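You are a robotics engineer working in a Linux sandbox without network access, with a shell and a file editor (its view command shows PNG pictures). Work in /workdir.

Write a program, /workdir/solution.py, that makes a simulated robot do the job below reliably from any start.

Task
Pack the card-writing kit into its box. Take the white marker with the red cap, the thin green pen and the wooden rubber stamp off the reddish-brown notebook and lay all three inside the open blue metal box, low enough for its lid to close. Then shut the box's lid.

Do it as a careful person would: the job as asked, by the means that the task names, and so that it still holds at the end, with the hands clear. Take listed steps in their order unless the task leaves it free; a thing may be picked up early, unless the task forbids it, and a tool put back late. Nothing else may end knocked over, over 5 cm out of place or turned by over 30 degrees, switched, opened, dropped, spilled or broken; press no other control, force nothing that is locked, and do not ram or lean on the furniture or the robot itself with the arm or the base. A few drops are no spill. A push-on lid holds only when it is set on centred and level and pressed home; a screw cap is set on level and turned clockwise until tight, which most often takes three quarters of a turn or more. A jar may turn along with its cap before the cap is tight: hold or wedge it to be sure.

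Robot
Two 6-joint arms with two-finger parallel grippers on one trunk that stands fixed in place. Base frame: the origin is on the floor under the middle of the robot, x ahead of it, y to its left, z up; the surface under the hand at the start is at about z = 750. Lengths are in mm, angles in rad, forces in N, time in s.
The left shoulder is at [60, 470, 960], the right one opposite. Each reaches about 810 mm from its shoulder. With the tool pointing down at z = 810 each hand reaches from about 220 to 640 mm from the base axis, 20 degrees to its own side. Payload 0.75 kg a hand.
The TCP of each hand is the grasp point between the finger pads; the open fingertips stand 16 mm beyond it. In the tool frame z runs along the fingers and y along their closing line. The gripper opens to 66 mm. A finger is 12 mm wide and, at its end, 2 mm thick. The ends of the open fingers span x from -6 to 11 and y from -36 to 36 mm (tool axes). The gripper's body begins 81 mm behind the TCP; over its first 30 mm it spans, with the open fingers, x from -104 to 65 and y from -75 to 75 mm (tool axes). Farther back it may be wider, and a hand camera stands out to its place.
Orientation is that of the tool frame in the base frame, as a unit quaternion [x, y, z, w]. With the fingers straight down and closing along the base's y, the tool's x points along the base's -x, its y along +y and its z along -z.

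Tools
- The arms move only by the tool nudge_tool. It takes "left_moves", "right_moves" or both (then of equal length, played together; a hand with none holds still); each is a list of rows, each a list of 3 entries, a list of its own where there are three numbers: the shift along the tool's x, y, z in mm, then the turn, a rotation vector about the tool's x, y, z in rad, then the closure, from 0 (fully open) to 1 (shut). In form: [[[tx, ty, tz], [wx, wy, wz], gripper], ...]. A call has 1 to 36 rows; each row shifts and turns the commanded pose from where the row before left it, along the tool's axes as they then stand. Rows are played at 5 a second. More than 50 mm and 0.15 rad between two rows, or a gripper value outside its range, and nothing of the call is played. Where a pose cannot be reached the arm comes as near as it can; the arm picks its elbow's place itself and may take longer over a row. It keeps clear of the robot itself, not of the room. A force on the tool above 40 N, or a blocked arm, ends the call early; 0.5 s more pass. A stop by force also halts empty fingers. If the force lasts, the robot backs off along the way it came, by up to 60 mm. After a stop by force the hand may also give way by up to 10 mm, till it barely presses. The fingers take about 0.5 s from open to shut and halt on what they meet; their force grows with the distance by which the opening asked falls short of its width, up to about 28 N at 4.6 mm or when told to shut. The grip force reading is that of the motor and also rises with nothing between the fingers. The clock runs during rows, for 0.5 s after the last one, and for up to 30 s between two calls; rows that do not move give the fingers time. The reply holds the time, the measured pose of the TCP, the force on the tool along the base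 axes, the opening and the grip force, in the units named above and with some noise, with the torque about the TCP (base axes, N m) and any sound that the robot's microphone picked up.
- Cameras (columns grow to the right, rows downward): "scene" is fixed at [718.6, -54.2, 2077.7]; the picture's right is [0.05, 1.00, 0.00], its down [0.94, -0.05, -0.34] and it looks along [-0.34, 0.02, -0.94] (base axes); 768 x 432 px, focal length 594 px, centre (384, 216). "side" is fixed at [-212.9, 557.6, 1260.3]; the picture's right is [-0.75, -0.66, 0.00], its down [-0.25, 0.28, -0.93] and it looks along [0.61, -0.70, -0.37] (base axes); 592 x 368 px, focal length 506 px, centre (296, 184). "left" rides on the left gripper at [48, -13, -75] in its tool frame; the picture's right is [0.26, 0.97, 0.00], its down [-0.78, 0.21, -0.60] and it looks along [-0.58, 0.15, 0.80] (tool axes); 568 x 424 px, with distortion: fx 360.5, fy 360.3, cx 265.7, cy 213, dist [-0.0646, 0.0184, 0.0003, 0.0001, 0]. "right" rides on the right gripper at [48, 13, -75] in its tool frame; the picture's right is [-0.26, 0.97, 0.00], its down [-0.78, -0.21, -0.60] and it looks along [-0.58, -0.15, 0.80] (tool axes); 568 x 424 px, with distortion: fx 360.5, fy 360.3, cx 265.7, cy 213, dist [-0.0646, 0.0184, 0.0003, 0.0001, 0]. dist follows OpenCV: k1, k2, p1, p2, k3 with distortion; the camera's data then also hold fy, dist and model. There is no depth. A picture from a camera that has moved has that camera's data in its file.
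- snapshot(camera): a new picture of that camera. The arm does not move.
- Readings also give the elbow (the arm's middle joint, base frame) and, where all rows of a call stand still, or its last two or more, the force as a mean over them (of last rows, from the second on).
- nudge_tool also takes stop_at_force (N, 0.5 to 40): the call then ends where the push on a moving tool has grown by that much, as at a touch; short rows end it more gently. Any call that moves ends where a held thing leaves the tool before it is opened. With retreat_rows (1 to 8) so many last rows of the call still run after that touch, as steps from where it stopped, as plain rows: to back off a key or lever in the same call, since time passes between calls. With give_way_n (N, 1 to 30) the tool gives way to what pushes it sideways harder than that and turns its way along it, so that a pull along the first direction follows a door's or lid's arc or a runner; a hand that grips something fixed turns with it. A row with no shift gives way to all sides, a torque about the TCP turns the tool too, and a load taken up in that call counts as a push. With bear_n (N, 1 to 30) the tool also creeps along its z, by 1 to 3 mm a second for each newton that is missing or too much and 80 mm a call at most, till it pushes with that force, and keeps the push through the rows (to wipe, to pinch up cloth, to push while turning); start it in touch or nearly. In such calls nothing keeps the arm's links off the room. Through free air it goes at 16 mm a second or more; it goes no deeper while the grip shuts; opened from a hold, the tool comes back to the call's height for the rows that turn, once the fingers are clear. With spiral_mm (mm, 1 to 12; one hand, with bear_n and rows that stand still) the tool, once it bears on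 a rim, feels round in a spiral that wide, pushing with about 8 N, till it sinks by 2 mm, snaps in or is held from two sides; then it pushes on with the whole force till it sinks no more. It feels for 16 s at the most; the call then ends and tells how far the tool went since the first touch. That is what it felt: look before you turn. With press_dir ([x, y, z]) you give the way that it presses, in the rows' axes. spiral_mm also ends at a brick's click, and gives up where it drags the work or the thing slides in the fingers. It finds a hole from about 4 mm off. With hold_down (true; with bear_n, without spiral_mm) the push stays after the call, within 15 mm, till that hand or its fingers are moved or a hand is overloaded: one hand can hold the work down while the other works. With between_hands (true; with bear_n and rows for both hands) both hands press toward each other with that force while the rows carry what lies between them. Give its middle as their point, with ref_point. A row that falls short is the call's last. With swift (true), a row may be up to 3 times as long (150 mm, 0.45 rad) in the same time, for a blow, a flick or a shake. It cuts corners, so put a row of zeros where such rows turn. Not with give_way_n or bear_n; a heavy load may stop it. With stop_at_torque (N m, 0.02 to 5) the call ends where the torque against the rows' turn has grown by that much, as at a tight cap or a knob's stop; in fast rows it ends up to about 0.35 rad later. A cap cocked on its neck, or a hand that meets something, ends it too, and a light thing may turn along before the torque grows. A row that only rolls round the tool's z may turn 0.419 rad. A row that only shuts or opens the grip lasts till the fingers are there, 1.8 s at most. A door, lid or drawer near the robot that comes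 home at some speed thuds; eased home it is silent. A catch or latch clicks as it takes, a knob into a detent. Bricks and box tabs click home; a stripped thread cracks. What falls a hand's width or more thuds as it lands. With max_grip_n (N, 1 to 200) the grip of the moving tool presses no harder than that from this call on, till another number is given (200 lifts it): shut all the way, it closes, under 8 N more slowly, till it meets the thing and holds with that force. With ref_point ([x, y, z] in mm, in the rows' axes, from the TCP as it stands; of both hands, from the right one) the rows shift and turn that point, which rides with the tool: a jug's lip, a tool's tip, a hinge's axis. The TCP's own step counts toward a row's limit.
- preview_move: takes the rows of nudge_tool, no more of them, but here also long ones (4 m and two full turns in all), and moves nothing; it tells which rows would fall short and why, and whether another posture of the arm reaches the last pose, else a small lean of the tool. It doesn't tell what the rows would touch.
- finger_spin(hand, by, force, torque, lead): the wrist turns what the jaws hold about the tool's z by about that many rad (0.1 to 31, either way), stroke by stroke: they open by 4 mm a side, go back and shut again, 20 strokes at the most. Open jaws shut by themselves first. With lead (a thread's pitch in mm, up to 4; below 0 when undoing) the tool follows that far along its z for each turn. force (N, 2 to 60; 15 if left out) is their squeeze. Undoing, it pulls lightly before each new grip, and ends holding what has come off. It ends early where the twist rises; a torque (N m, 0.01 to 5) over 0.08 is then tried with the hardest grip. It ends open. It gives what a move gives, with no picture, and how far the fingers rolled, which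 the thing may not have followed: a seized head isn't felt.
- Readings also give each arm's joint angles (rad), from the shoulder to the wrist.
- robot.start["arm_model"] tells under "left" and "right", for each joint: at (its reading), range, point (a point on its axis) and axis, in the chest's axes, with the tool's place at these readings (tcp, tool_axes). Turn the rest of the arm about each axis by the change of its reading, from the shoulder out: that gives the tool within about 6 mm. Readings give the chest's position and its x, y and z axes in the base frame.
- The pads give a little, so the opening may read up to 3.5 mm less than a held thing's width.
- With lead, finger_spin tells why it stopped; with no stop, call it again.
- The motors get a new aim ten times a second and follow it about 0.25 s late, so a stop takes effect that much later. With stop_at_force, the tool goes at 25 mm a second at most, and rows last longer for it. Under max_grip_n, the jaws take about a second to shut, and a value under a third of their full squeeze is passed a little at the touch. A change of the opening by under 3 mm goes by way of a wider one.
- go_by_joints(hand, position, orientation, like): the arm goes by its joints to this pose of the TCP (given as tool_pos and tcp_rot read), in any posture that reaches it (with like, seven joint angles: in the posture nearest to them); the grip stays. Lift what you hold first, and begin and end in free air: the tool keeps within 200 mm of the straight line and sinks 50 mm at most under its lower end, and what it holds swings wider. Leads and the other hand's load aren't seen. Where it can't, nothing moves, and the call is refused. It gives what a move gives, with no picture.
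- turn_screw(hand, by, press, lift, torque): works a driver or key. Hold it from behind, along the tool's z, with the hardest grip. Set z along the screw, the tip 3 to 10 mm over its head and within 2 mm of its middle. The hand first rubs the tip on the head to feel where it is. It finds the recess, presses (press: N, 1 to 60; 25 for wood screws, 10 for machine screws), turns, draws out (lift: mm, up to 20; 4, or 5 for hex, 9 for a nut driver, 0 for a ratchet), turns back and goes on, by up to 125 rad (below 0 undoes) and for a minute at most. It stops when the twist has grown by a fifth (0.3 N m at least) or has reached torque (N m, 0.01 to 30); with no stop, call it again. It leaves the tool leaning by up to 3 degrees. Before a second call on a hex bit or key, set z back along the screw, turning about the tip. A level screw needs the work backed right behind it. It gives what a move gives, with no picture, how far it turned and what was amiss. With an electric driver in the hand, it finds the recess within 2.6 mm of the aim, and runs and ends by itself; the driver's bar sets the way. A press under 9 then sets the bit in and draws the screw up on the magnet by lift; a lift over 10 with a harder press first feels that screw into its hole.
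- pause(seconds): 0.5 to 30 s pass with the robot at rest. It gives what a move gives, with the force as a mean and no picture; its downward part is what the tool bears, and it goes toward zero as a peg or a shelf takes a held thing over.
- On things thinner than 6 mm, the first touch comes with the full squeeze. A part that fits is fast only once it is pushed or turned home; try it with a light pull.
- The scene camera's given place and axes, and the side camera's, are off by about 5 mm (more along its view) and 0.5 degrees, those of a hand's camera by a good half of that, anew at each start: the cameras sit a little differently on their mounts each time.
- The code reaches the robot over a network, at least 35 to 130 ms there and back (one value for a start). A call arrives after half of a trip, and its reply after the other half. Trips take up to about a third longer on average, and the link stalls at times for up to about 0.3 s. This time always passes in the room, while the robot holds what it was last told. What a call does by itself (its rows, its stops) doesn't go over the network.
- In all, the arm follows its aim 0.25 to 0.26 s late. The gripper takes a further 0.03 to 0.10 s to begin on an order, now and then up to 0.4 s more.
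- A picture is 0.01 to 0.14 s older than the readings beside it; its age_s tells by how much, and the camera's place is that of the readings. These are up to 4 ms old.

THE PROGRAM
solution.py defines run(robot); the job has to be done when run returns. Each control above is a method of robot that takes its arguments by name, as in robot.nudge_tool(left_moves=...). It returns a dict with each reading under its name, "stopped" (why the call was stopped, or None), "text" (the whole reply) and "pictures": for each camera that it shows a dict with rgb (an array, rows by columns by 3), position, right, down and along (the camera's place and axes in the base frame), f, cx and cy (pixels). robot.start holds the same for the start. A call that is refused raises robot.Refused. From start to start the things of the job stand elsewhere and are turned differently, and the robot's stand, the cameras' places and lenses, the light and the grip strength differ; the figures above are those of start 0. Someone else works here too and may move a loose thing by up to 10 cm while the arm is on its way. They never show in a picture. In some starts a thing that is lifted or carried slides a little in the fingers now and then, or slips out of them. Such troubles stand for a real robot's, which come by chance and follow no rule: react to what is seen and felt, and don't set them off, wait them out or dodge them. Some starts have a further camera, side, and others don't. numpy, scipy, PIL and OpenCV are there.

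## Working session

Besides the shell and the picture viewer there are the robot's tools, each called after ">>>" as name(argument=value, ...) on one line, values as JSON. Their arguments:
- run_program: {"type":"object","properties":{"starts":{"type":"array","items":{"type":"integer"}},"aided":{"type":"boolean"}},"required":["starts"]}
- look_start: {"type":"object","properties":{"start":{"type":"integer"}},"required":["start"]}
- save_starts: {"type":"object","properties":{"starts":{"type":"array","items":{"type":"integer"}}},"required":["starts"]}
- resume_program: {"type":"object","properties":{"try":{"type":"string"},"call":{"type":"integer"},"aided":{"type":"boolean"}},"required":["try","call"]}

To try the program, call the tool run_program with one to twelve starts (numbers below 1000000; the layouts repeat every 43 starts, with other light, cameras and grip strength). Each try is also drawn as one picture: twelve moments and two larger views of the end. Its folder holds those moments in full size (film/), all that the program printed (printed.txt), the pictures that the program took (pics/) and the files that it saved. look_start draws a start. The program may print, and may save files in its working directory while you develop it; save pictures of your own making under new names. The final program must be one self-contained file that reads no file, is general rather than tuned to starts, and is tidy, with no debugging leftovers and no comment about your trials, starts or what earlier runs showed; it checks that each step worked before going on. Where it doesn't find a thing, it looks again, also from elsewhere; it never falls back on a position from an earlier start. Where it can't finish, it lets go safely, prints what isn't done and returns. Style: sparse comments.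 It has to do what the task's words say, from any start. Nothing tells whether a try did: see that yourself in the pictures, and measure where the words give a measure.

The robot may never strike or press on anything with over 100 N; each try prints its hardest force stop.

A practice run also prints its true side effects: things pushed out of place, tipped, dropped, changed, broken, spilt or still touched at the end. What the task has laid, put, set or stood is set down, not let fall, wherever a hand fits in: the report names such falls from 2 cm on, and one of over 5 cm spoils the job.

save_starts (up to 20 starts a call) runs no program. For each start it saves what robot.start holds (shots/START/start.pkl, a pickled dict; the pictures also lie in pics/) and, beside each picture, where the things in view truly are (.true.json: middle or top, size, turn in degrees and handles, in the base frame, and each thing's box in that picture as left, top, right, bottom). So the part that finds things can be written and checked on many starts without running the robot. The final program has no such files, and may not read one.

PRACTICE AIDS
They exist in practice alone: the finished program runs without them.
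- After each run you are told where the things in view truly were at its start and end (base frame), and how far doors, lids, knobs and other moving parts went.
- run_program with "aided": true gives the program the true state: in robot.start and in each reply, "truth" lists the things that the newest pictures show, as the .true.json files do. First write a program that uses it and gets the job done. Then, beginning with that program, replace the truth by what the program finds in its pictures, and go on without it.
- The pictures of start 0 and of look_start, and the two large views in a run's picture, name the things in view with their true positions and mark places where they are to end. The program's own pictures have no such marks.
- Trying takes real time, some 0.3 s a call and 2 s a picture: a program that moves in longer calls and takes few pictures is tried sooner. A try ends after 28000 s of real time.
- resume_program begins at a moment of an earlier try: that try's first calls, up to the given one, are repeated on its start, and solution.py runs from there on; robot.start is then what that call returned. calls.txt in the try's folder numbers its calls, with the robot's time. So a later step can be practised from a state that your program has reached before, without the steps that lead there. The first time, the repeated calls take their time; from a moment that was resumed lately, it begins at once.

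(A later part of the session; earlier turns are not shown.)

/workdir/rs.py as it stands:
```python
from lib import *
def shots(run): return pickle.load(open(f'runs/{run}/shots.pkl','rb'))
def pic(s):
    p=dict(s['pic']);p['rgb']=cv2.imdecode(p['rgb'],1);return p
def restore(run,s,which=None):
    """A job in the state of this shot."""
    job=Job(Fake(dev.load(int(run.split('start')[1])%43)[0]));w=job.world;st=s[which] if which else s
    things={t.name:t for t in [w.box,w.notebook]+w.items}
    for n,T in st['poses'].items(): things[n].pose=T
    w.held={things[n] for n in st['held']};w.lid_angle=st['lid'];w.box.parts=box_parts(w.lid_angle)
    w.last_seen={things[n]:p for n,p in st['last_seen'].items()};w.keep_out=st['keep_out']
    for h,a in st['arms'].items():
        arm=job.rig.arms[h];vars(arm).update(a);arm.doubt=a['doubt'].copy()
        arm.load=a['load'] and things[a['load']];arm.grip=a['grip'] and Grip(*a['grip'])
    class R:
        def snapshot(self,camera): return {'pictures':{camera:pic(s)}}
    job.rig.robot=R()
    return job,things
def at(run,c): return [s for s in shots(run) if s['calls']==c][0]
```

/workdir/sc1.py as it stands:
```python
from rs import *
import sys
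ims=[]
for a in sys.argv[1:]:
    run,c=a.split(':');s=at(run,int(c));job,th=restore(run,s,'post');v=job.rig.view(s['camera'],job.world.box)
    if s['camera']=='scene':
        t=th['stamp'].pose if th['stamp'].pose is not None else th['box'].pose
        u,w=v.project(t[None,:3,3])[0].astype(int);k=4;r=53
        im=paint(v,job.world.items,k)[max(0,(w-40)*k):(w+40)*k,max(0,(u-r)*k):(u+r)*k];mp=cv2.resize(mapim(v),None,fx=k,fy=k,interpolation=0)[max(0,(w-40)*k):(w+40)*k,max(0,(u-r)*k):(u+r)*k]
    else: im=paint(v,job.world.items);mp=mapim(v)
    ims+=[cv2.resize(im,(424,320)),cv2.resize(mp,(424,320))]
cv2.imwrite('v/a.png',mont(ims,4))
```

>>> run_program(starts=[86,87,88,90,91,92,93,94,96,97,99,100])

```text
start 86: the program ran to its end; ended at 396 s after 191 calls; force stops 0; side effects: none; picture: runs/014_start86/film.png
truly, at the start (base frame, mm): marker pen middle [420.0, 90.0, 773.0], turned -90.0 degrees; cash box middle [427.0, -108.0, 776.0], turned -1.0 degrees; rubber stamp middle [290.0, 90.0, 803.0], turned -90.0 degrees; pen middle [360.0, 90.0, 769.0], turned -90.0 degrees; cash box lid middle [429.0, 22.0, 884.0], turned to 105.0 degrees (shut 0.0, open 105.0); notebook middle [350.0, 90.0, 757.0], turned -90.0 degrees; prayer mat case middle [605.0, 239.0, 954.0], turned 21.0 degrees; lemon tart box middle [603.0, 146.0, 887.0], turned 5.0 degrees; large brocade gift tub middle [280.0, -370.0, 767.0], turned -90.0 degrees; white flower sprig middle [663.0, 133.0, 899.0], turned -82.0 degrees; white flower sprig middle [650.0, 188.0, 892.0], turned -81.0 degrees; leaf sprig middle [661.0, 184.0, 918.0], turned -81.0 degrees; small brocade gift tub middle [400.0, -370.0, 768.0], turned -90.0 degrees; leaf sprig middle [682.0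, 124.0, 894.0], turned -81.0 degrees; white flower sprig middle [697.0, 129.0, 901.0], turned -81.0 degrees; shrink film middle [676.0, 188.0, 903.0]
truly, at the end (base frame, mm): marker pen middle [458.0, -129.0, 764.0], turned 179.0 degrees; cash box middle [427.0, -106.0, 776.0], turned -1.0 degrees; rubber stamp middle [381.0, -72.0, 770.0], turned 119.0 degrees; pen middle [386.0, -163.0, 760.0], turned 178.0 degrees; cash box lid middle [427.0, -109.0, 826.0], turned to -0.0 degrees (shut 0.0, open 105.0); large brocade gift tub middle [280.0, -370.0, 767.0], turned -90.0 degrees; brown hamper middle [350.0, 470.0, 812.0], turned -90.0 degrees; brown hamper lid middle [350.0, 604.0, 971.0], turned to 110.0 degrees (shut 0.0, open 110.0); small brocade gift tub middle [400.0, -370.0, 768.0], turned -90.0 degrees; notebook middle [350.0, 90.0, 757.0], turned -90.0 degrees; prayer mat case middle [605.0, 239.0, 954.0], turned 21.0 degrees; lining cloth middle [340.0, -570.0, 756.0]
truly, parts that move: cash box lid turns from 0 (shut) to 105 (open) degrees: 105 at the start, -0 to 105 on the way, -0 at the end; brown hamper lid turns from 0 (shut) to 110 (open) degrees: 110 at the start, 110 to 110 on the way, 110 at the end; heat gun switch slides from 0 (shut) to 21 (open) mm: 0 at the start, 0 to 0 on the way, 0 at the end; packed hamper lid turns from 0 (shut) to 110 (open) degrees: 109.5 at the start, 109.5 to 109.5 on the way, 109.5 at the end
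The kit is packed and the lid is shut.
sim 396 s, real 859 s, cpu 81 s, 191 calls

start 87: the program ran to its end; ended at 357 s after 179 calls; force stops 0; side effects: none; picture: runs/014_start87/film.png
truly, at the start (base frame, mm): marker pen middle [420.0, 190.0, 773.0], turned -90.0 degrees; cash box middle [450.0, -61.0, 776.0], turned -179.0 degrees; rubber stamp middle [290.0, 190.0, 803.0], turned -90.0 degrees; pen middle [360.0, 190.0, 769.0], turned -90.0 degrees; cash box lid middle [452.0, -191.0, 884.0], turned to 105.0 degrees (shut 0.0, open 105.0); notebook middle [350.0, 190.0, 757.0], turned -90.0 degrees; prayer mat case middle [605.0, 339.0, 954.0], turned 21.0 degrees; lemon tart box middle [603.0, 246.0, 887.0], turned 5.0 degrees; large brocade gift tub middle [280.0, -270.0, 767.0], turned -90.0 degrees; white flower sprig middle [663.0, 233.0, 899.0], turned -82.0 degrees; small brocade gift tub middle [400.0, -270.0, 768.0], turned -90.0 degrees; white flower sprig middle [650.0, 288.0, 892.0], turned -81.0 degrees; leaf sprig middle [661.0, 284.0, 918.0], turned -81.0 degrees; leaf sprig middle [682.0, 224.0, 894.0], turned -81.0 degrees; white flower sprig middle [697.0, 229.0, 901.0], turned -81.0 degrees; shrink film middle [676.0, 288.0, 903.0]
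truly, at the end (base frame, mm): marker pen middle [449.0, -26.0, 764.0], turned 180.0 degrees; cash box middle [450.0, -61.0, 776.0], turned -179.0 degrees; rubber stamp middle [517.0, -75.0, 770.0], turned 150.0 degrees; pen middle [418.0, -64.0, 758.0], turned -179.0 degrees; cash box lid middle [450.0, -59.0, 826.0], turned to -0.0 degrees (shut 0.0, open 105.0); large brocade gift tub middle [280.0, -270.0, 767.0], turned -90.0 degrees; small brocade gift tub middle [400.0, -270.0, 768.0], turned -90.0 degrees; notebook middle [350.0, 190.0, 757.0], turned -90.0 degrees; lining cloth middle [340.0, -470.0, 756.0]; prayer mat case middle [605.0, 339.0, 954.0], turned 21.0 degrees; brown hamper middle [350.0, 570.0, 812.0], turned -90.0 degrees; lemon tart box middle [603.0, 246.0, 887.0], turned 5.0 degrees; brown hamper lid middle [350.0, 704.0, 971.0], turned to 110.0 degrees (shut 0.0, open 110.0); heat gun switch middle [572.0, -317.0, 804.0], slid to 0.0 (shut 0.0, open 21.0)
truly, parts that move: cash box lid turns from 0 (shut) to 105 (open) degrees: 105 at the start, -0 to 105 on the way, -0 at the end; brown hamper lid turns from 0 (shut) to 110 (open) degrees: 110 at the start, 110 to 110 on the way, 110 at the end; heat gun switch slides from 0 (shut) to 21 (open) mm: 0 at the start, 0 to 0 on the way, 0 at the end
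The kit is packed and the lid is shut.
sim 357 s, real 803 s, cpu 69 s, 179 calls

start 88: the program ran to its end; ended at 331 s after 175 calls; force stops 0; side effects: none; picture: runs/014_start88/film.png
truly, at the start (base frame, mm): marker pen middle [420.0, 190.0, 773.0], turned -90.0 degrees; cash box middle [326.0, -68.0, 776.0], turned -70.0 degrees; rubber stamp middle [290.0, 190.0, 803.0], turned -90.0 degrees; pen middle [360.0, 190.0, 769.0], turned -90.0 degrees; cash box lid middle [448.0, -24.0, 884.0], turned to 105.0 degrees (shut 0.0, open 105.0); notebook middle [350.0, 190.0, 757.0], turned -90.0 degrees; large brocade gift tub middle [280.0, -270.0, 767.0], turned -90.0 degrees; prayer mat case middle [605.0, 339.0, 954.0], turned 21.0 degrees; lemon tart box middle [603.0, 246.0, 887.0], turned 5.0 degrees; small brocade gift tub middle [400.0, -270.0, 768.0], turned -90.0 degrees; white flower sprig middle [663.0, 233.0, 899.0], turned -82.0 degrees; white flower sprig middle [650.0, 288.0, 892.0], turned -81.0 degrees; leaf sprig middle [661.0, 284.0, 918.0], turned -81.0 degrees; leaf sprig middle [682.0, 224.0, 894.0], turned -81.0 degrees; white flower sprig middle [697.0, 229.0, 901.0], turned -81.0 degrees; shrink film middle [676.0, 288.0, 903.0]
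truly, at the end (base frame, mm): marker pen middle [277.0, -42.0, 763.0], turned 110.0 degrees; cash box middle [326.0, -68.0, 776.0], turned -70.0 degrees; rubber stamp middle [332.0, -24.0, 770.0], turned 21.0 degrees; pen middle [336.0, -84.0, 759.0], turned -53.0 degrees; cash box lid middle [324.0, -69.0, 826.0], turned to -0.0 degrees (shut 0.0, open 105.0); large brocade gift tub middle [280.0, -270.0, 767.0], turned -90.0 degrees; small brocade gift tub middle [400.0, -270.0, 768.0], turned -90.0 degrees; notebook middle [350.0, 190.0, 757.0], turned -90.0 degrees; lining cloth middle [340.0, -470.0, 756.0]; prayer mat case middle [605.0, 339.0, 954.0], turned 21.0 degrees; brown hamper middle [350.0, 570.0, 812.0], turned -90.0 degrees; lemon tart box middle [603.0, 246.0, 887.0], turned 5.0 degrees; heat gun switch middle [572.0, -317.0, 804.0], slid to 0.0 (shut 0.0, open 21.0); brown hamper lid middle [350.0, 704.0, 971.0], turned to 110.0 degrees (shut 0.0, open 110.0)
truly, parts that move: cash box lid turns from 0 (shut) to 105 (open) degrees: 105 at the start, -0 to 105 on the way, -0 at the end; brown hamper lid turns from 0 (shut) to 110 (open) degrees: 110 at the start, 110 to 110 on the way, 110 at the end; heat gun switch slides from 0 (shut) to 21 (open) mm: 0 at the start, 0 to 0 on the way, 0 at the end
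The kit is packed and the lid is shut.
sim 330 s, real 752 s, cpu 70 s, 175 calls

start 90: the program ran to its end; ended at 436 s after 221 calls; force stops 0; side effects: none; picture: runs/014_start90/film.png
truly, at the start (base frame, mm): marker pen middle [470.0, 140.0, 773.0], turned -90.0 degrees; cash box middle [441.0, -83.0, 776.0], turned 92.0 degrees; rubber stamp middle [340.0, 140.0, 803.0], turned -90.0 degrees; pen middle [410.0, 140.0, 769.0], turned -90.0 degrees; cash box lid middle [311.0, -89.0, 884.0], turned to 105.0 degrees (shut 0.0, open 105.0); notebook middle [400.0, 140.0, 757.0], turned -90.0 degrees; large brocade gift tub middle [330.0, -320.0, 767.0], turned -90.0 degrees; small brocade gift tub middle [450.0, -320.0, 768.0], turned -90.0 degrees; prayer mat case middle [655.0, 289.0, 954.0], turned 21.0 degrees; lemon tart box middle [653.0, 196.0, 887.0], turned 5.0 degrees
truly, at the end (base frame, mm): marker pen middle [471.0, -50.0, 764.0], turned -88.0 degrees; cash box middle [441.0, -83.0, 776.0], turned 92.0 degrees; rubber stamp middle [412.0, -24.0, 770.0], turned 153.0 degrees; pen middle [450.0, -120.0, 760.0], turned -88.0 degrees; cash box lid middle [443.0, -83.0, 826.0], turned to -0.0 degrees (shut 0.0, open 105.0); large brocade gift tub middle [330.0, -320.0, 767.0], turned -90.0 degrees; small brocade gift tub middle [450.0, -320.0, 768.0], turned -90.0 degrees; brown hamper middle [400.0, 520.0, 812.0], turned -90.0 degrees; notebook middle [400.0, 140.0, 757.0], turned -90.0 degrees; lining cloth middle [390.0, -520.0, 756.0]
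truly, parts that move: cash box lid turns from 0 (shut) to 105 (open) degrees: 105 at the start, -0 to 105 on the way, -0 at the end; brown hamper lid turns from 0 (shut) to 110 (open) degrees: 110 at the start, 110 to 110 on the way, 110 at the end; packed hamper lid turns from 0 (shut) to 110 (open) degrees: 109.5 at the start, 109.5 to 109.5 on the way, 109.5 at the end; heat gun switch slides from 0 (shut) to 21 (open) mm: 0 at the start, 0 to 0 on the way, 0 at the end
Trying again: the left arm stopped: stopped in row 9 (left hand): the held thing left the tool; the commanded pose is now the measured one.
The kit is packed and the lid is shut.
sim 436 s, real 921 s, cpu 92 s, 221 calls

start 91: the program ran to its end; ended at 532 s after 228 calls; force stops 0; side effects: none; picture: runs/014_start91/film.png
truly, at the start (base frame, mm): marker pen middle [420.0, 140.0, 773.0], turned -90.0 degrees; cash box middle [352.0, -111.0, 776.0], turned -99.0 degrees; rubber stamp middle [290.0, 140.0, 803.0], turned -90.0 degrees; pen middle [360.0, 140.0, 769.0], turned -90.0 degrees; cash box lid middle [480.0, -132.0, 884.0], turned to 105.0 degrees (shut 0.0, open 105.0); notebook middle [350.0, 140.0, 757.0], turned -90.0 degrees; large brocade gift tub middle [280.0, -320.0, 767.0], turned -90.0 degrees; lemon tart box middle [603.0, 196.0, 887.0], turned 5.0 degrees; prayer mat case middle [605.0, 289.0, 954.0], turned 21.0 degrees; small brocade gift tub middle [400.0, -320.0, 768.0], turned -90.0 degrees; white flower sprig middle [663.0, 183.0, 899.0], turned -82.0 degrees; white flower sprig middle [650.0, 238.0, 892.0], turned -81.0 degrees; leaf sprig middle [661.0, 234.0, 918.0], turned -81.0 degrees; leaf sprig middle [682.0, 174.0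, 894.0], turned -81.0 degrees; white flower sprig middle [697.0, 179.0, 901.0], turned -81.0 degrees
truly, at the end (base frame, mm): marker pen middle [317.0, -81.0, 762.0], turned -99.0 degrees; cash box middle [352.0, -111.0, 776.0], turned -99.0 degrees; rubber stamp middle [388.0, -78.0, 770.0], turned 22.0 degrees; pen middle [335.0, -147.0, 759.0], turned 81.0 degrees; cash box lid middle [350.0, -111.0, 826.0], turned to -0.0 degrees (shut 0.0, open 105.0); large brocade gift tub middle [280.0, -320.0, 767.0], turned -90.0 degrees; small brocade gift tub middle [400.0, -320.0, 768.0], turned -90.0 degrees; notebook middle [350.0, 140.0, 757.0], turned -90.0 degrees; brown hamper middle [350.0, 520.0, 812.0], turned -90.0 degrees; prayer mat case middle [605.0, 289.0, 954.0], turned 21.0 degrees; lining cloth middle [340.0, -520.0, 756.0]; lemon tart box middle [603.0, 196.0, 887.0], turned 5.0 degrees
truly, parts that move: cash box lid turns from 0 (shut) to 105 (open) degrees: 105 at the start, -0 to 105 on the way, -0 at the end; heat gun switch slides from 0 (shut) to 21 (open) mm: 0 at the start, 0 to 0 on the way, 0 at the end; packed hamper lid turns from 0 (shut) to 110 (open) degrees: 109.5 at the start, 109.5 to 109.5 on the way, 109.5 at the end; brown hamper lid turns from 0 (shut) to 110 (open) degrees: 110 at the start, 110 to 110 on the way, 110 at the end
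Trying again: the marker is not where it was.
The kit is packed and the lid is shut.
sim 532 s, real 974 s, cpu 109 s, 228 calls

start 92: the program ran to its end; ended at 429 s after 204 calls; force stops 0; side effects: none; picture: runs/014_start92/film.png
truly, at the start (base frame, mm): marker pen middle [420.0, 140.0, 773.0], turned -90.0 degrees; cash box middle [439.0, -54.0, 776.0], turned 4.0 degrees; rubber stamp middle [290.0, 140.0, 803.0], turned -90.0 degrees; pen middle [360.0, 140.0, 769.0], turned -90.0 degrees; cash box lid middle [430.0, 76.0, 884.0], turned to 105.0 degrees (shut 0.0, open 105.0); notebook middle [350.0, 140.0, 757.0], turned -90.0 degrees; prayer mat case middle [605.0, 289.0, 954.0], turned 21.0 degrees; lemon tart box middle [603.0, 196.0, 887.0], turned 5.0 degrees; white flower sprig middle [663.0, 183.0, 899.0], turned -82.0 degrees; white flower sprig middle [650.0, 238.0, 892.0], turned -81.0 degrees; leaf sprig middle [661.0, 234.0, 918.0], turned -81.0 degrees; large brocade gift tub middle [280.0, -320.0, 767.0], turned -90.0 degrees; leaf sprig middle [682.0, 174.0, 894.0], turned -81.0 degrees; white flower sprig middle [697.0, 179.0, 901.0], turned -81.0 degrees; shrink film middle [676.0, 238.0, 903.0]; small brocade gift tub middle [400.0, -320.0, 768.0], turned -90.0 degrees
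truly, at the end (base frame, mm): marker pen middle [407.0, -99.0, 764.0], turned -176.0 degrees; cash box middle [439.0, -54.0, 776.0], turned 4.0 degrees; rubber stamp middle [389.0, -28.0, 770.0], turned -56.0 degrees; pen middle [467.0, -75.0, 758.0], turned 0.0 degrees; cash box lid middle [430.0, 76.0, 884.0], turned to 105.0 degrees (shut 0.0, open 105.0); large brocade gift tub middle [280.0, -320.0, 767.0], turned -90.0 degrees; small brocade gift tub middle [400.0, -320.0, 768.0], turned -90.0 degrees; notebook middle [350.0, 140.0, 757.0], turned -90.0 degrees; brown hamper middle [350.0, 520.0, 812.0], turned -90.0 degrees; lining cloth middle [340.0, -520.0, 756.0]; prayer mat case middle [605.0, 289.0, 954.0], turned 21.0 degrees; lemon tart box middle [603.0, 196.0, 887.0], turned 5.0 degrees; heat gun switch middle [572.0, -367.0, 804.0], slid to 0.0 (shut 0.0, open 21.0)
truly, parts that move: cash box lid turns from 0 (shut) to 105 (open) degrees: 105 at the start, 105 to 105 on the way, 105 at the end; packed hamper lid turns from 0 (shut) to 110 (open) degrees: 109.5 at the start, 109.5 to 109.5 on the way, 109.5 at the end; heat gun switch slides from 0 (shut) to 21 (open) mm: 0 at the start, 0 to 0 on the way, 0 at the end; brown hamper lid turns from 0 (shut) to 110 (open) degrees: 110 at the start, 110 to 110 on the way, 110 at the end
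Trying again: the marker is not where it was.
Trying again: the right hand has met something.
Trying again: no hand gets the stamp into the box.
Trying again: no hand gets the stamp into the box.
Trying again: no hand gets the stamp into the box.
Trying again: no hand gets the stamp into the box.
Trying again: no hand gets the stamp into the box.
Trying again: no hand gets the stamp into the box.
Not done: the stamp is not in the box; the lid is not shut.
sim 405 s, real 925 s, cpu 116 s, 204 calls

start 93: the program ran to its end; ended at 606 s after 271 calls; force stops 0; side effects: none; picture: runs/014_start93/film.png
truly, at the start (base frame, mm): marker pen middle [470.0, 140.0, 773.0], turned -90.0 degrees; cash box middle [435.0, -87.0, 776.0], turned -23.0 degrees; rubber stamp middle [340.0, 140.0, 803.0], turned -90.0 degrees; pen middle [410.0, 140.0, 769.0], turned -90.0 degrees; cash box lid middle [485.0, 33.0, 884.0], turned to 105.0 degrees (shut 0.0, open 105.0); notebook middle [400.0, 140.0, 757.0], turned -90.0 degrees; large brocade gift tub middle [330.0, -320.0, 767.0], turned -90.0 degrees; small brocade gift tub middle [450.0, -320.0, 768.0], turned -90.0 degrees; lemon tart box middle [653.0, 196.0, 887.0], turned 5.0 degrees; prayer mat case middle [655.0, 289.0, 954.0], turned 21.0 degrees
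truly, at the end (base frame, mm): marker pen middle [383.0, -107.0, 764.0], turned -23.0 degrees; cash box middle [435.0, -87.0, 776.0], turned -23.0 degrees; rubber stamp middle [393.0, -44.0, 776.0], turned -96.0 degrees; pen middle [449.0, -119.0, 760.0], turned -23.0 degrees; cash box lid middle [485.0, 33.0, 884.0], turned to 105.0 degrees (shut 0.0, open 105.0); large brocade gift tub middle [330.0, -320.0, 767.0], turned -90.0 degrees; small brocade gift tub middle [450.0, -320.0, 768.0], turned -90.0 degrees; brown hamper middle [400.0, 520.0, 812.0], turned -90.0 degrees; notebook middle [400.0, 140.0, 757.0], turned -90.0 degrees; brown hamper lid middle [400.0, 654.0, 971.0], turned to 110.0 degrees (shut 0.0, open 110.0); lining cloth middle [390.0, -520.0, 756.0]; prayer mat case middle [655.0, 289.0, 954.0], turned 21.0 degrees
truly, parts that move: cash box lid turns from 0 (shut) to 105 (open) degrees: 105 at the start, 105 to 105 on the way, 105 at the end; brown hamper lid turns from 0 (shut) to 110 (open) degrees: 110 at the start, 110 to 110 on the way, 110 at the end; heat gun switch slides from 0 (shut) to 21 (open) mm: 0 at the start, 0 to 0 on the way, 0 at the end
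Trying again: the stamp is not where it was.
Trying again: the stamp is not where it was.
Trying again: the stamp is not where it was.
Trying again: the stamp is not where it was.
Trying again: the stamp is not where it was.
Trying again: the right hand missed the stamp.
Not done: the stamp is not in the box; the lid is not shut.
sim 606 s, real 1212 s, cpu 165 s, 271 calls

start 94: the program ran to its end; ended at 381 s after 196 calls; force stops 0; side effects: none; picture: runs/014_start94/film.png
truly, at the start (base frame, mm): marker pen middle [470.0, 90.0, 773.0], turned -90.0 degrees; cash box middle [357.0, -157.0, 776.0], turned 96.0 degrees; rubber stamp middle [340.0, 90.0, 803.0], turned -90.0 degrees; pen middle [410.0, 90.0, 769.0], turned -90.0 degrees; cash box lid middle [228.0, -171.0, 884.0], turned to 105.0 degrees (shut 0.0, open 105.0); notebook middle [400.0, 90.0, 757.0], turned -90.0 degrees; large brocade gift tub middle [330.0, -370.0, 767.0], turned -90.0 degrees; prayer mat case middle [655.0, 239.0, 954.0], turned 21.0 degrees; lemon tart box middle [653.0, 146.0, 887.0], turned 5.0 degrees; small brocade gift tub middle [450.0, -370.0, 768.0], turned -90.0 degrees; white flower sprig middle [713.0, 133.0, 899.0], turned -82.0 degrees
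truly, at the end (base frame, mm): marker pen middle [391.0, -191.0, 764.0], turned 95.0 degrees; cash box middle [357.0, -157.0, 776.0], turned 96.0 degrees; rubber stamp middle [333.0, -209.0, 770.0], turned -174.0 degrees; pen middle [359.0, -130.0, 758.0], turned 96.0 degrees; cash box lid middle [359.0, -157.0, 826.0], turned to -0.0 degrees (shut 0.0, open 105.0); large brocade gift tub middle [330.0, -370.0, 767.0], turned -90.0 degrees; brown hamper middle [400.0, 470.0, 812.0], turned -90.0 degrees; brown hamper lid middle [400.0, 604.0, 971.0], turned to 110.0 degrees (shut 0.0, open 110.0); small brocade gift tub middle [450.0, -370.0, 768.0], turned -90.0 degrees; notebook middle [400.0, 90.0, 757.0], turned -90.0 degrees; lining cloth middle [390.0, -570.0, 756.0]; prayer mat case middle [655.0, 239.0, 954.0], turned 21.0 degrees
truly, parts that move: cash box lid turns from 0 (shut) to 105 (open) degrees: 105 at the start, -0 to 105 on the way, -0 at the end; brown hamper lid turns from 0 (shut) to 110 (open) degrees: 110 at the start, 110 to 110 on the way, 110 at the end; heat gun switch slides from 0 (shut) to 21 (open) mm: 0 at the start, 0 to 0 on the way, 0 at the end
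The kit is packed and the lid is shut.
sim 381 s, real 844 s, cpu 78 s, 196 calls

start 96: the program ran to its end; ended at 400 s after 205 calls; force stops 0; side effects: none; picture: runs/014_start96/film.png
truly, at the start (base frame, mm): marker pen middle [420.0, 140.0, 773.0], turned -90.0 degrees; cash box middle [314.0, -98.0, 776.0], turned -79.0 degrees; rubber stamp middle [290.0, 140.0, 803.0], turned -90.0 degrees; pen middle [360.0, 140.0, 769.0], turned -90.0 degrees; cash box lid middle [442.0, -74.0, 884.0], turned to 105.0 degrees (shut 0.0, open 105.0); notebook middle [350.0, 140.0, 757.0], turned -90.0 degrees; large brocade gift tub middle [280.0, -320.0, 767.0], turned -90.0 degrees; small brocade gift tub middle [400.0, -320.0, 768.0], turned -90.0 degrees; prayer mat case middle [605.0, 289.0, 954.0], turned 21.0 degrees; lemon tart box middle [603.0, 196.0, 887.0], turned 5.0 degrees; white flower sprig middle [663.0, 183.0, 899.0], turned -82.0 degrees; white flower sprig middle [650.0, 239.0, 892.0], turned -81.0 degrees; leaf sprig middle [661.0, 234.0, 918.0], turned -81.0 degrees; leaf sprig middle [682.0, 174.0, 894.0], turned -81.0 degrees; heat gun middle [643.0, -342.0, 782.0], turned 10.0 degrees; white flower sprig middle [697.0, 180.0, 901.0], turned -81.0 degrees
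truly, at the end (base frame, mm): marker pen middle [273.0, -68.0, 764.0], turned -80.0 degrees; cash box middle [314.0, -98.0, 776.0], turned -79.0 degrees; rubber stamp middle [341.0, -48.0, 770.0], turned 41.0 degrees; pen middle [308.0, -139.0, 758.0], turned -79.0 degrees; cash box lid middle [312.0, -98.0, 826.0], turned to -0.0 degrees (shut 0.0, open 105.0); large brocade gift tub middle [280.0, -320.0, 767.0], turned -90.0 degrees; small brocade gift tub middle [400.0, -320.0, 768.0], turned -90.0 degrees; brown hamper middle [350.0, 520.0, 812.0], turned -90.0 degrees; notebook middle [350.0, 140.0, 757.0], turned -90.0 degrees; brown hamper lid middle [350.0, 654.0, 971.0], turned to 110.0 degrees (shut 0.0, open 110.0); lining cloth middle [340.0, -520.0, 756.0]; prayer mat case middle [605.0, 289.0, 954.0], turned 21.0 degrees; lemon tart box middle [603.0, 196.0, 887.0], turned 5.0 degrees
truly, parts that move: cash box lid turns from 0 (shut) to 105 (open) degrees: 105 at the start, -0 to 105 on the way, -0 at the end; brown hamper lid turns from 0 (shut) to 110 (open) degrees: 110 at the start, 110 to 110 on the way, 110 at the end; heat gun switch slides from 0 (shut) to 21 (open) mm: 0 at the start, 0 to 0 on the way, 0 at the end; packed hamper lid turns from 0 (shut) to 110 (open) degrees: 109.5 at the start, 109.5 to 109.5 on the way, 109.5 at the end
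Trying again: the marker is not where it was.
Trying again: the lid stands 9 mm proud.
The kit is packed and the lid is shut.
sim 400 s, real 800 s, cpu 82 s, 205 calls

start 97: the program ran to its end; ended at 358 s after 179 calls; force stops 0; side effects: none; picture: runs/014_start97/film.png
truly, at the start (base frame, mm): marker pen middle [420.0, 190.0, 773.0], turned -90.0 degrees; cash box middle [350.0, -40.0, 776.0], turned 101.0 degrees; rubber stamp middle [290.0, 190.0, 803.0], turned -90.0 degrees; pen middle [360.0, 190.0, 769.0], turned -90.0 degrees; cash box lid middle [222.0, -64.0, 884.0], turned to 105.0 degrees (shut 0.0, open 105.0); large brocade gift tub middle [280.0, -270.0, 767.0], turned -90.0 degrees; small brocade gift tub middle [400.0, -270.0, 768.0], turned -90.0 degrees; notebook middle [350.0, 190.0, 757.0], turned -90.0 degrees; prayer mat case middle [605.0, 339.0, 954.0], turned 21.0 degrees; lemon tart box middle [603.0, 246.0, 887.0], turned 5.0 degrees; white flower sprig middle [663.0, 233.0, 899.0], turned -82.0 degrees; white flower sprig middle [650.0, 288.0, 892.0], turned -81.0 degrees; leaf sprig middle [661.0, 284.0, 918.0], turned -81.0 degrees; leaf sprig middle [682.0, 224.0, 894.0], turned -81.0 degrees; white flower sprig middle [697.0, 229.0, 901.0], turned -81.0 degrees; shrink film middle [676.0, 288.0, 903.0]
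truly, at the end (base frame, mm): marker pen middle [370.0, 5.0, 763.0], turned -79.0 degrees; cash box middle [350.0, -40.0, 776.0], turned 101.0 degrees; rubber stamp middle [333.0, -95.0, 770.0], turned -169.0 degrees; pen middle [365.0, -70.0, 759.0], turned 118.0 degrees; cash box lid middle [352.0, -40.0, 826.0], turned to -0.0 degrees (shut 0.0, open 105.0); large brocade gift tub middle [280.0, -270.0, 767.0], turned -90.0 degrees; small brocade gift tub middle [400.0, -270.0, 768.0], turned -90.0 degrees; notebook middle [350.0, 190.0, 757.0], turned -90.0 degrees; lining cloth middle [340.0, -470.0, 756.0]; brown hamper middle [350.0, 570.0, 812.0], turned -90.0 degrees; prayer mat case middle [605.0, 339.0, 954.0], turned 21.0 degrees; brown hamper lid middle [350.0, 704.0, 971.0], turned to 110.0 degrees (shut 0.0, open 110.0); lemon tart box middle [603.0, 246.0, 887.0], turned 5.0 degrees; heat gun switch middle [572.0, -317.0, 804.0], slid to 0.0 (shut 0.0, open 21.0)
truly, parts that move: cash box lid turns from 0 (shut) to 105 (open) degrees: 105 at the start, -0 to 105 on the way, -0 at the end; brown hamper lid turns from 0 (shut) to 110 (open) degrees: 110 at the start, 110 to 110 on the way, 110 at the end; heat gun switch slides from 0 (shut) to 21 (open) mm: 0 at the start, 0 to 0 on the way, 0 at the end
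The kit is packed and the lid is shut.
sim 358 s, real 759 s, cpu 75 s, 179 calls

start 99: the program ran to its end; ended at 401 s after 190 calls; force stops 0; side effects: none; picture: runs/014_start99/film.png
truly, at the start (base frame, mm): marker pen middle [420.0, 90.0, 773.0], turned -90.0 degrees; cash box middle [414.0, -173.0, 776.0], turned -177.0 degrees; rubber stamp middle [290.0, 90.0, 803.0], turned -90.0 degrees; pen middle [360.0, 90.0, 769.0], turned -90.0 degrees; cash box lid middle [421.0, -303.0, 884.0], turned to 105.0 degrees (shut 0.0, open 105.0); small brocade gift tub middle [400.0, -370.0, 768.0], turned -90.0 degrees; large brocade gift tub middle [280.0, -370.0, 767.0], turned -90.0 degrees; notebook middle [350.0, 90.0, 757.0], turned -90.0 degrees; prayer mat case middle [605.0, 239.0, 954.0], turned 21.0 degrees; lemon tart box middle [603.0, 146.0, 887.0], turned 5.0 degrees; heat gun switch middle [572.0, -417.0, 804.0], slid to 0.0 (shut 0.0, open 21.0); white flower sprig middle [663.0, 133.0, 899.0], turned -82.0 degrees; heat gun middle [643.0, -392.0, 782.0], turned 10.0 degrees; white flower sprig middle [650.0, 189.0, 892.0], turned -81.0 degrees; leaf sprig middle [661.0, 184.0, 918.0], turned -81.0 degrees; leaf sprig middle [682.0, 124.0, 894.0], turned -81.0 degrees
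truly, at the end (base frame, mm): marker pen middle [385.0, -147.0, 763.0], turned -172.0 degrees; cash box middle [414.0, -173.0, 776.0], turned -177.0 degrees; rubber stamp middle [478.0, -185.0, 770.0], turned 2.0 degrees; pen middle [411.0, -195.0, 760.0], turned 6.0 degrees; cash box lid middle [414.0, -171.0, 826.0], turned to -0.0 degrees (shut 0.0, open 105.0); large brocade gift tub middle [280.0, -370.0, 767.0], turned -90.0 degrees; brown hamper lid middle [350.0, 604.0, 971.0], turned to 110.0 degrees (shut 0.0, open 110.0); brown hamper middle [350.0, 470.0, 812.0], turned -90.0 degrees; small brocade gift tub middle [400.0, -370.0, 768.0], turned -90.0 degrees; notebook middle [350.0, 90.0, 757.0], turned -90.0 degrees; prayer mat case middle [605.0, 239.0, 954.0], turned 21.0 degrees; lining cloth middle [340.0, -570.0, 756.0]
truly, parts that move: cash box lid turns from 0 (shut) to 105 (open) degrees: 105 at the start, -0 to 105 on the way, -0 at the end; heat gun switch slides from 0 (shut) to 21 (open) mm: 0 at the start, 0 to 0 on the way, 0 at the end; brown hamper lid turns from 0 (shut) to 110 (open) degrees: 110 at the start, 110 to 110 on the way, 110 at the end; packed hamper lid turns from 0 (shut) to 110 (open) degrees: 109.5 at the start, 109.5 to 109.5 on the way, 109.5 at the end
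The kit is packed and the lid is shut.
sim 401 s, real 827 s, cpu 82 s, 190 calls

start 100: the program ran to its end; ended at 386 s after 194 calls; force stops 0; side effects: none; picture: runs/014_start100/film.png
truly, at the start (base frame, mm): marker pen middle [420.0, 140.0, 773.0], turned -90.0 degrees; cash box middle [341.0, -123.0, 776.0], turned -158.0 degrees; rubber stamp middle [290.0, 140.0, 803.0], turned -90.0 degrees; pen middle [360.0, 140.0, 769.0], turned -90.0 degrees; cash box lid middle [390.0, -244.0, 884.0], turned to 105.0 degrees (shut 0.0, open 105.0); notebook middle [350.0, 140.0, 757.0], turned -90.0 degrees; large brocade gift tub middle [280.0, -320.0, 767.0], turned -90.0 degrees; small brocade gift tub middle [400.0, -320.0, 768.0], turned -90.0 degrees; lemon tart box middle [603.0, 196.0, 887.0], turned 5.0 degrees; prayer mat case middle [605.0, 289.0, 954.0], turned 21.0 degrees; white flower sprig middle [663.0, 183.0, 899.0], turned -82.0 degrees; heat gun switch middle [572.0, -367.0, 804.0], slid to 0.0 (shut 0.0, open 21.0); white flower sprig middle [650.0, 238.0, 892.0], turned -81.0 degrees; leaf sprig middle [661.0, 234.0, 918.0], turned -81.0 degrees; leaf sprig middle [682.0, 174.0, 894.0], turned -81.0 degrees; heat gun middle [643.0, -342.0, 782.0], turned 10.0 degrees
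truly, at the end (base frame, mm): marker pen middle [292.0, -109.0, 764.0], turned 22.0 degrees; cash box middle [341.0, -123.0, 776.0], turned -158.0 degrees; rubber stamp middle [391.0, -139.0, 770.0], turned 112.0 degrees; pen middle [368.0, -108.0, 759.0], turned -140.0 degrees; cash box lid middle [340.0, -121.0, 826.0], turned to -0.0 degrees (shut 0.0, open 105.0); large brocade gift tub middle [280.0, -320.0, 767.0], turned -90.0 degrees; small brocade gift tub middle [400.0, -320.0, 768.0], turned -90.0 degrees; brown hamper middle [350.0, 520.0, 812.0], turned -90.0 degrees; notebook middle [350.0, 139.0, 757.0], turned -90.0 degrees; brown hamper lid middle [350.0, 654.0, 971.0], turned to 110.0 degrees (shut 0.0, open 110.0); lining cloth middle [340.0, -520.0, 756.0]; prayer mat case middle [605.0, 289.0, 954.0], turned 21.0 degrees
truly, parts that move: cash box lid turns from 0 (shut) to 105 (open) degrees: 105 at the start, -0 to 105 on the way, -0 at the end; heat gun switch slides from 0 (shut) to 21 (open) mm: 0 at the start, 0 to 0 on the way, 0 at the end; brown hamper lid turns from 0 (shut) to 110 (open) degrees: 110 at the start, 110 to 110 on the way, 110 at the end
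The kit is packed and the lid is shut.
sim 386 s, real 853 s, cpu 81 s, 194 calls
```

```bash
cd /workdir; awk '/PLAN stamp/{f=1} f' runs/014_start92/log.txt | grep -vE "follow|opening" | sed 's/  */ /g; s/innov.*\] b/ b/' | cut -c1-250 | head -50; echo; awk '/PLAN stamp/{f=1} f' runs/014_start93/log.txt | grep -vE "follow|opening| step" | sed 's/  */ /g; s/innov.*\] b/ b/; s/b (.*| s/s/' | cut -c1-200 | head -70
```

```text
300.6 c142 PLAN stamp left pick 16 (289 152 830) tilt33 yaw100
312.8 c144 survey lid 105 b (439 -45 750) tilt0 yaw-175 0.93/1.00 | n (351 151 750) tilt0 yaw180 0.79/0.44 | m (406 -91 761) tilt0 yaw-176 0.78/1.00 | p (466 -67 757) tilt0 yaw-1 0.95/1.00 | s (286 147 764) tilt0 yaw93 0.97/0.55
312.8 c145 look left True (291 153 911) tilt33 yaw100  b 0.00/0.00 n 0.86/0.49 m 0.00/0.00 p 0.00/0.00 s 1.00/1.00
312.8 c145 stamp (290 149 764) tilt0 yaw90
316.5 c147 look left True (292 152 863) tilt33 yaw98  b 0.00/0.00 n 0.87/0.44 m 0.00/0.00 p 0.00/0.00 s 0.96/1.00
316.5 c147 stamp (290 149 764) tilt0 yaw90
322.1 c150 HOLD left off [-1.1 -0.7 0.5 0. -0.2 -0.1]
324.7 c151 PASS left 26 (282 25 913) tilt62 yaw-129
343.8 c155 look right True (319 -65 927) tilt48 yaw25  b 0.84/0.38 n 0.57/0.45 m 0.90/0.27 p 1.00/0.10
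343.8 c155 load stamp moved in taker axes [-0.7 0.4 2.1] [-0.3 -0.1 -0. ] 1.00/0.83
352.5 c159 HOLD right off [-1. 0.2 0.2 -0.3 -0.1 0.1]
364.6 c163 SET_DOWN right
373.0 c165 survey lid 105 b (440 -45 750) tilt0 yaw-175 0.93/0.87 | n (349 150 750) tilt0 yaw-180 0.96/0.60 | m (406 -93 761) tilt0 yaw-173 0.89/0.67 | p (466 -67 757) tilt0 yaw-1 0.93/0.86
375.9 c167 survey lid 105 b (440 -45 750) tilt0 yaw-175 0.93/0.86 | n (349 150 750) tilt0 yaw-180 0.95/0.60 | m (406 -93 761) tilt0 yaw-173 0.93/0.64 | p (466 -68 757) tilt0 yaw-0 0.94/0.78
383.1 c171 step -3.0 [381.4 -54.4 785.3] F [3.2, 5.5, 4.0]
384.1 c172 step -3.0 [381.5 -54.2 782. ] F [2.9, 4.5, 5.3]
385.1 c173 step -3.0 [381.7 -54. 780.1] F [-1.4, 0.0, 6.6]
386.1 c174 step -3.0 [382.2 -53.5 779.9] F [-0.1, 1.6, 10.4]
387.1 c175 step 6.8 [382.1 -53.9 780. ] F [-2.2, -1.8, 2.4]
388.0 c176 step 2.0 [382. -54.4 780.1] F [1.7, 3.3, 1.6]
389.0 c177 step 2.0 [381.6 -55.2 780.2] F [1.1, 1.9, 1.6]
390.0 c178 step 2.0 [381. -56. 780.6] F [1.8, 1.8, -1.1]
391.0 c179 step 2.0 [380.6 -56.6 780.6] F [3.4, 6.6, -1.2]
392.0 c180 step 2.0 [380.1 -57.4 780.9] F [-0.1, 1.1, -2.7]
392.0 c180 LET GO (358 -41 772) tilt89 yaw124
398.9 c184 look right True (362 -24 918) tilt0 yaw-56  b 0.87/0.34 n 0.00/0.00 m 0.92/1.00 p 0.92/0.54 s 0.97/0.99
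398.9 c184 stamp (356 -42 767) tilt90 yaw124
404.8 c186 survey lid 105 b (439 -45 750) tilt0 yaw-175 0.93/1.00 | n (349 150 750) tilt0 yaw-180 0.94/0.60 | m (406 -91 761) tilt0 yaw-176 0.77/1.00 | p (465 -66 757) tilt0 yaw0 0.94/1.00 | s (365 -39 787) tilt72 yaw38 0.82/0.94
404.8 c187 look left True (216 301 1073) tilt1 yaw-55  b 0.87/0.99 n 0.78/0.97 m 0.81/1.00 p 0.00/0.00 s 0.00/0.00
404.8 c188 look right True (214 -301 1066) tilt1 yaw55  b 0.90/0.82 n 0.69/0.06 m 0.83/1.00 p 0.74/0.99 s 0.51/0.97
404.8 c188 TROUBLE no hand gets the stamp into the box
404.8 c189 survey lid 105 b (439 -45 750) tilt0 yaw-175 0.93/1.00 | n (349 150 750) tilt0 yaw-180 0.95/0.60 | m (406 -91 761) tilt0 yaw-176 0.77/1.00 | p (466 -67 757) tilt0 yaw-1 0.95/1.00 | s (365 -39 787) tilt72 yaw40 0.76/0.90
404.8 c190 look left True (216 301 1073) tilt1 yaw-55  b 0.88/0.99 n 0.79/0.97 m 0.82/1.00 p 0.00/0.00 s 0.00/0.00
404.8 c191 look right True (213 -301 1066) tilt1 yaw55  b 0.90/0.81 n 0.72/0.07 m 0.82/1.00 p 0.72/0.99 s 0.49/0.93
404.8 c191 TROUBLE no hand gets the stamp into the box
404.8 c192 survey lid 105 b (439 -45 750) tilt0 yaw-175 0.93/1.00 | n (349 150 750) tilt0 yaw-180 0.95/0.60 | m (405 -91 761) tilt0 yaw-176 0.77/1.00 | p (466 -67 757) tilt0 yaw-1 0.95/1.00 | s (365 -39 787) tilt72 yaw40 0.82/0.96
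404.8 c193 look left True (216 301 1073) tilt1 yaw-55  b 0.88/0.99 n 0.78/0.97 m 0.85/1.00 p 0.00/0.00 s 0.00/0.00
404.8 c194 look right True (213 -302 1066) tilt1 yaw55  b 0.90/0.81 n 0.71/0.06 m 0.79/1.00 p 0.74/0.97 s 0.44/0.94
404.8 c194 TROUBLE no hand gets the stamp into the box
404.8 c195 survey lid 105 b (439 -45 750) tilt0 yaw-175 0.93/1.00 | n (349 150 750) tilt0 yaw-180 0.94/0.60 | m (406 -91 761) tilt0 yaw-176 0.77/1.00 | p (467 -67 757) tilt0 yaw0 0.95/1.00 | s (366 -37 787) tilt72 yaw37 0.70/0.90
404.8 c196 look left True (216 301 1073) tilt1 yaw-55  b 0.87/0.99 n 0.78/0.97 m 0.87/1.00 p 0.00/0.00 s 0.00/0.00
404.8 c197 look right True (213 -302 1066) tilt1 yaw55  b 0.90/0.81 n 0.71/0.07 m 0.82/1.00 p 0.76/0.97 s 0.46/0.98
404.8 c197 TROUBLE no hand gets the stamp into the box
404.8 c198 survey lid 105 b (439 -45 750) tilt0 yaw-175 0.93/1.00 | n (349 150 750) tilt0 yaw-180 0.95/0.60 | m (406 -91 761) tilt0 yaw-176 0.77/1.00 | p (466 -67 757) tilt0 yaw-0 0.95/1.00 | s (364 -40 787) tilt72 yaw39 0.84/0.91
404.8 c199 look left True (216 301 1073) tilt1 yaw-55  b 0.88/0.99 n 0.77/0.97 m 0.85/1.00 p 0.00/0.00 s 0.00/0.00
404.8 c200 look right True (212 -303 1066) tilt1 yaw55  b 0.90/0.81 n 0.71/0.06 m 0.78/1.00 p 0.75/0.99 s 0.47/0.95
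404.8 c200 TROUBLE no hand gets the stamp into the box
404.8 c201 survey lid 105 b (439 -45 750) tilt0 yaw-175 0.93/1.00 | n (349 150 750) tilt0 yaw-180 0.95/0.60 | m (406 -91 761) tilt0 yaw-176 0.76/1.00 | p (466 -67 757) tilt0 yaw-1 0.95/1.00 | s (364 -40 787) tilt72 yaw38 0.77/0.88
404.8 c202 look left True (216 302 1074) tilt1 yaw-55  b 0.88/0.99 n 0.78/0.97 m 0.83/1.00 p 0.00/0.00 s 0.00/0.00
404.8 c203 look right True (212 -303 1066) tilt1 yaw55  b 0.90/0.81 n 0.81/0.06 m 0.79/1.00 p 0.76/0.97 s 0.44/0.97

243.3 c118 PLAN stamp left pick 20 (340 148 830) tilt30 yaw90
254.6 c120 survey lid 105 s (338 144 764) tilt0 yaw87 0.93/0.73
254.6 c121 look left True (336 151 907) tilt30 yaw90  b 0.00/0.00 n 0.86/0.61 m 0.00/0.00 p 0.00/0.00 s 1.00/1.00
254.6 c121 stamp (339 145 764) tilt0 yaw88
258.7 c123 look left True (341 148 863) tilt31 yaw88  b 0.00/0.00 n 0.88/0.56 m 0.00/0.00 p 0.00/0.00 s 0.98/1.00
258.7 c123 stamp (340 145 764) tilt0 yaw90
264.5 c126 HOLD left off [ 0.2 -1.2 -0.4 -0. 0.2 -0.6]
267.0 c127 PASS left 28 (325 -17 907) tilt60 yaw-130
285.7 c131 look right True (361 -99 946) tilt35 yaw25  b 0.77/0.43 n 0.46/0.23 m 0.96/0.84 p 0.97/0.31
285.7 c131 load stamp moved in taker axes [-3.6 -1.5 3.3] [ 0.6 -2.7 -0.6] 1.00/0.84
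294.6 c135 HOLD right off [ 2.6 -0.4 3.5 -0.1 0.3 0.2]
303.9 c139 SET_DOWN right
310.9 c141 survey lid 105 b (435 -83 750) tilt0 yaw157 0.94/0.84 | n (399 145 750) tilt0 yaw180 0.96/0.74 | m (384 -102 761) tilt0 yaw-22 0.29/0.44 | p (451 -115 757) tilt0 yaw-23 0.68/0.17
314.9 c143 survey lid 105 b (435 -83 750) tilt0 yaw157 0.94/0.85 | n (399 145 750) tilt0 yaw180 0.97/0.74 | m (384 -102 761) tilt0 yaw-22 0.47/0.18 | p (451 -115 757) tilt0 yaw-23 0.57/0.16
336.4 c160 LET GO (444 -70 771) tilt89 yaw68
344.9 c164 look right True (461 -58 914) tilt1 yaw-113  b 0.89/0.31 n 0.00/0.00 m 0.93/0.74 p 0.64/0.99 s 0.96/0.99
344.9 c164 stamp (444 -68 767) tilt90 yaw66
352.4 c166 survey lid 105 s (441 -75 787) tilt72 yaw-16 0.84/1.00
352.4 c167 look left True (216 303 1073) tilt1 yaw-55  b 0.67/0.89 n 0.91/0.98 m 0.82/0.99 p 0.20/0.94 s 0.00/1.00
352.4 c168 look right True (216 -301 1067) tilt0 yaw56  b 0.97/0.79 n 0.86/0.39 m 0.89/1.00 p 0.23/1.00 s 0.50/0.95
352.4 c168 PLAN stamp right pick 2 (473 -83 780) tilt4 yaw166
362.0 c170 survey lid 105 s (443 -76 787) tilt72 yaw-14 0.00/0.01
362.0 c171 look right True (474 -83 864) tilt4 yaw166  b 0.62/0.26 n 0.17/0.06 m 0.33/0.97 p 0.62/0.76 s 0.51/0.89
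362.0 c171 stamp (520 -101 787) tilt72 yaw160
362.0 c171 TROUBLE the stamp is not where it was
374.1 c174 survey lid 105 s (516 -98 787) tilt72 yaw-21 0.76/0.98
374.1 c175 look left True (216 303 1073) tilt1 yaw-55  b 0.66/0.89 n 0.88/0.98 m 0.81/1.00 p 0.24/0.93 s 0.04/1.00
374.1 c176 look right True (215 -301 1068) tilt0 yaw55  b 0.96/0.79 n 0.83/0.34 m 0.91/1.00 p 0.22/1.00 s 0.27/0.97
374.1 c176 PLAN stamp right pick 3 (486 -86 781) tilt18 yaw-21
384.5 c178 survey lid 105 s (516 -98 787) tilt72 yaw-21 0.02/0.02
384.5 c179 look right True (486 -81 862) tilt18 yaw-21  b 0.67/0.21 n 0.00/0.00 m 0.20/0.01 p 0.88/0.47 s 0.69/0.60
384.5 c179 stamp (503 -93 787) tilt72 yaw-19
390.8 c181 look right True (472 -85 814) tilt18 yaw-20  b 0.45/0.21 n 0.00/0.00 m 1.00/0.21 p 0.78/0.67 s 0.88/0.87
390.8 c181 stamp (455 -59 787) tilt72 yaw-33
390.8 c181 TROUBLE the stamp is not where it was
400.7 c184 survey lid 105 s (445 -64 787) tilt72 yaw-29 0.74/0.98
400.7 c185 look left True (216 303 1073) tilt1 yaw-55  b 0.65/0.90 n 0.87/0.98 m 0.81/1.00 p 0.21/0.93 s 0.00/1.00
400.7 c186 look right True (215 -302 1067) tilt0 yaw55  b 0.97/0.80 n 0.84/0.31 m 0.86/1.00 p 0.21/1.00 s 0.36/0.96
400.7 c186 PLAN stamp right pick -1 (473 -80 781) tilt18 yaw151
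409.9 c188 survey lid 105 s (445 -64 787) tilt72 yaw-29 0.00/0.00
409.9 c189 look right True (475 -76 866) tilt18 yaw152  b 0.82/0.28 n 0.00/0.09 m 0.62/0.63 p 0.84/0.41 s 0.62/0.45
409.9 c189 stamp (474 -95 752) tilt0 yaw-45
409.9 c189 TROUBLE the stamp is not where it was
409.9 c189 TROUBLE the right arm doesn't reach there
417.3 c191 survey lid 105 s (440 -75 787) tilt72 yaw-12 0.84/1.00
417.3 c192 look left True (216 303 1073) tilt2 yaw-55  b 0.66/0.89 n 0.87/0.98 m 0.78/1.00 p 0.21/0.92 s 0.00/1.00
417.3 c193 look right True (212 -303 1068) tilt0 yaw55  b 0.97/0.79 n 0.84/0.34 m 0.91/1.00 p 0.21/1.00 s 0.49/1.00
417.3 c193 PLAN stamp right pick -0 (470 -82 780) tilt4 yaw168
427.8 c195 survey lid 105 s (440 -75 787) tilt72 yaw-12 0.01/0.02
427.8 c196 look right True (472 -79 864) tilt4 yaw168  b 0.61/0.27 n 0.15/0.06 m 0.33/0.97 p 0.60/0.72 s 0.42/0.74
427.8 c196 stamp (519 -103 787) tilt72 yaw151
427.8 c196 TROUBLE the stamp is not where it was
440.2 c199 survey lid 105 s (514 -101 787) tilt72 yaw-27 0.82/0.92
440.2 c200 look left True (215 303 1074) tilt2 yaw-55  b 0.66/0.89 n 0.87/0.98 m 0.79/0.99 p 0.23/0.93 s 0.00/1.00
440.2 c201 look right True (216 -303 1069) tilt0 yaw56  b 0.97/0.79 n 0.85/0.36 m 0.89/0.99 p 0.23/1.00 s 0.23/0.99
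440.2 c201 PLAN stamp right pick -1 (486 -87 780) tilt4 yaw-27
449.3 c203 survey lid 105 s (514 -101 787) tilt72 yaw-27 0.00/0.00
449.3 c204 look right True (485 -85 862) tilt4 yaw-27  b 0.75/0.16 n 0.00/0.00 m 1.00/0.18 p 0.92/0.65 s 0.73/0.68
449.3 c204 stamp (504 -94 787) tilt72 yaw-27
456.3 c206 look right True (476 -79 814) tilt4 yaw-27  b 0.55/0.18 n 0.00/0.00 m 1.00/0.32 p 0.57/0.73 s 0.77/1.00
456.3 c206 stamp (446 -70 787) tilt72 yaw-21
456.3 c206 TROUBLE the stamp is not where it was
465.3 c209 survey lid 105 s (440 -75 787) tilt72 yaw-13 0.84/1.00
465.3 c210 look left True (215 303 1073) tilt2 yaw-55  b 0.65/0.89 n 0.88/0.97 m 0.80/0.99 p 0.25/0.92 s 0.00/1.00
465.3 c211 look right True (214 -303 1065) tilt0 yaw54  b 0.97/0.80 n 0.83/0.30 m 0.89/1.00 p 0.25/1.00 s 0.50/0.98
465.3 c211 PLAN stamp right pick -3 (470 -82 780) tilt4 yaw167
473.9 c213 survey lid 105 s (440 -75 787) tilt72 yaw-13 0.00/0.04
473.9 c214 look right True (473 -76 861) tilt4 yaw168  b 0.65/0.27 n 0.06/0.08 m 0.31/0.92 p 0.51/0.67 s 0.55/0.70
473.9 c214 stamp (445 -70 787) tilt72 yaw-22
481.8 c216 look right True (473 -85 811) tilt4 yaw158  b 0.82/0.17 n 0.19/0.06 m 0.06/0.83 p 0.39/0.69 s 0.42/0.94
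```

```bash
cd /workdir && python3 sc1.py 014_start92:184 014_start92:186 014_start92:188 014_start93:164 014_start93:166 014_start93:171 014_start93:179 014_start93:181
```

```text
(no output)
```

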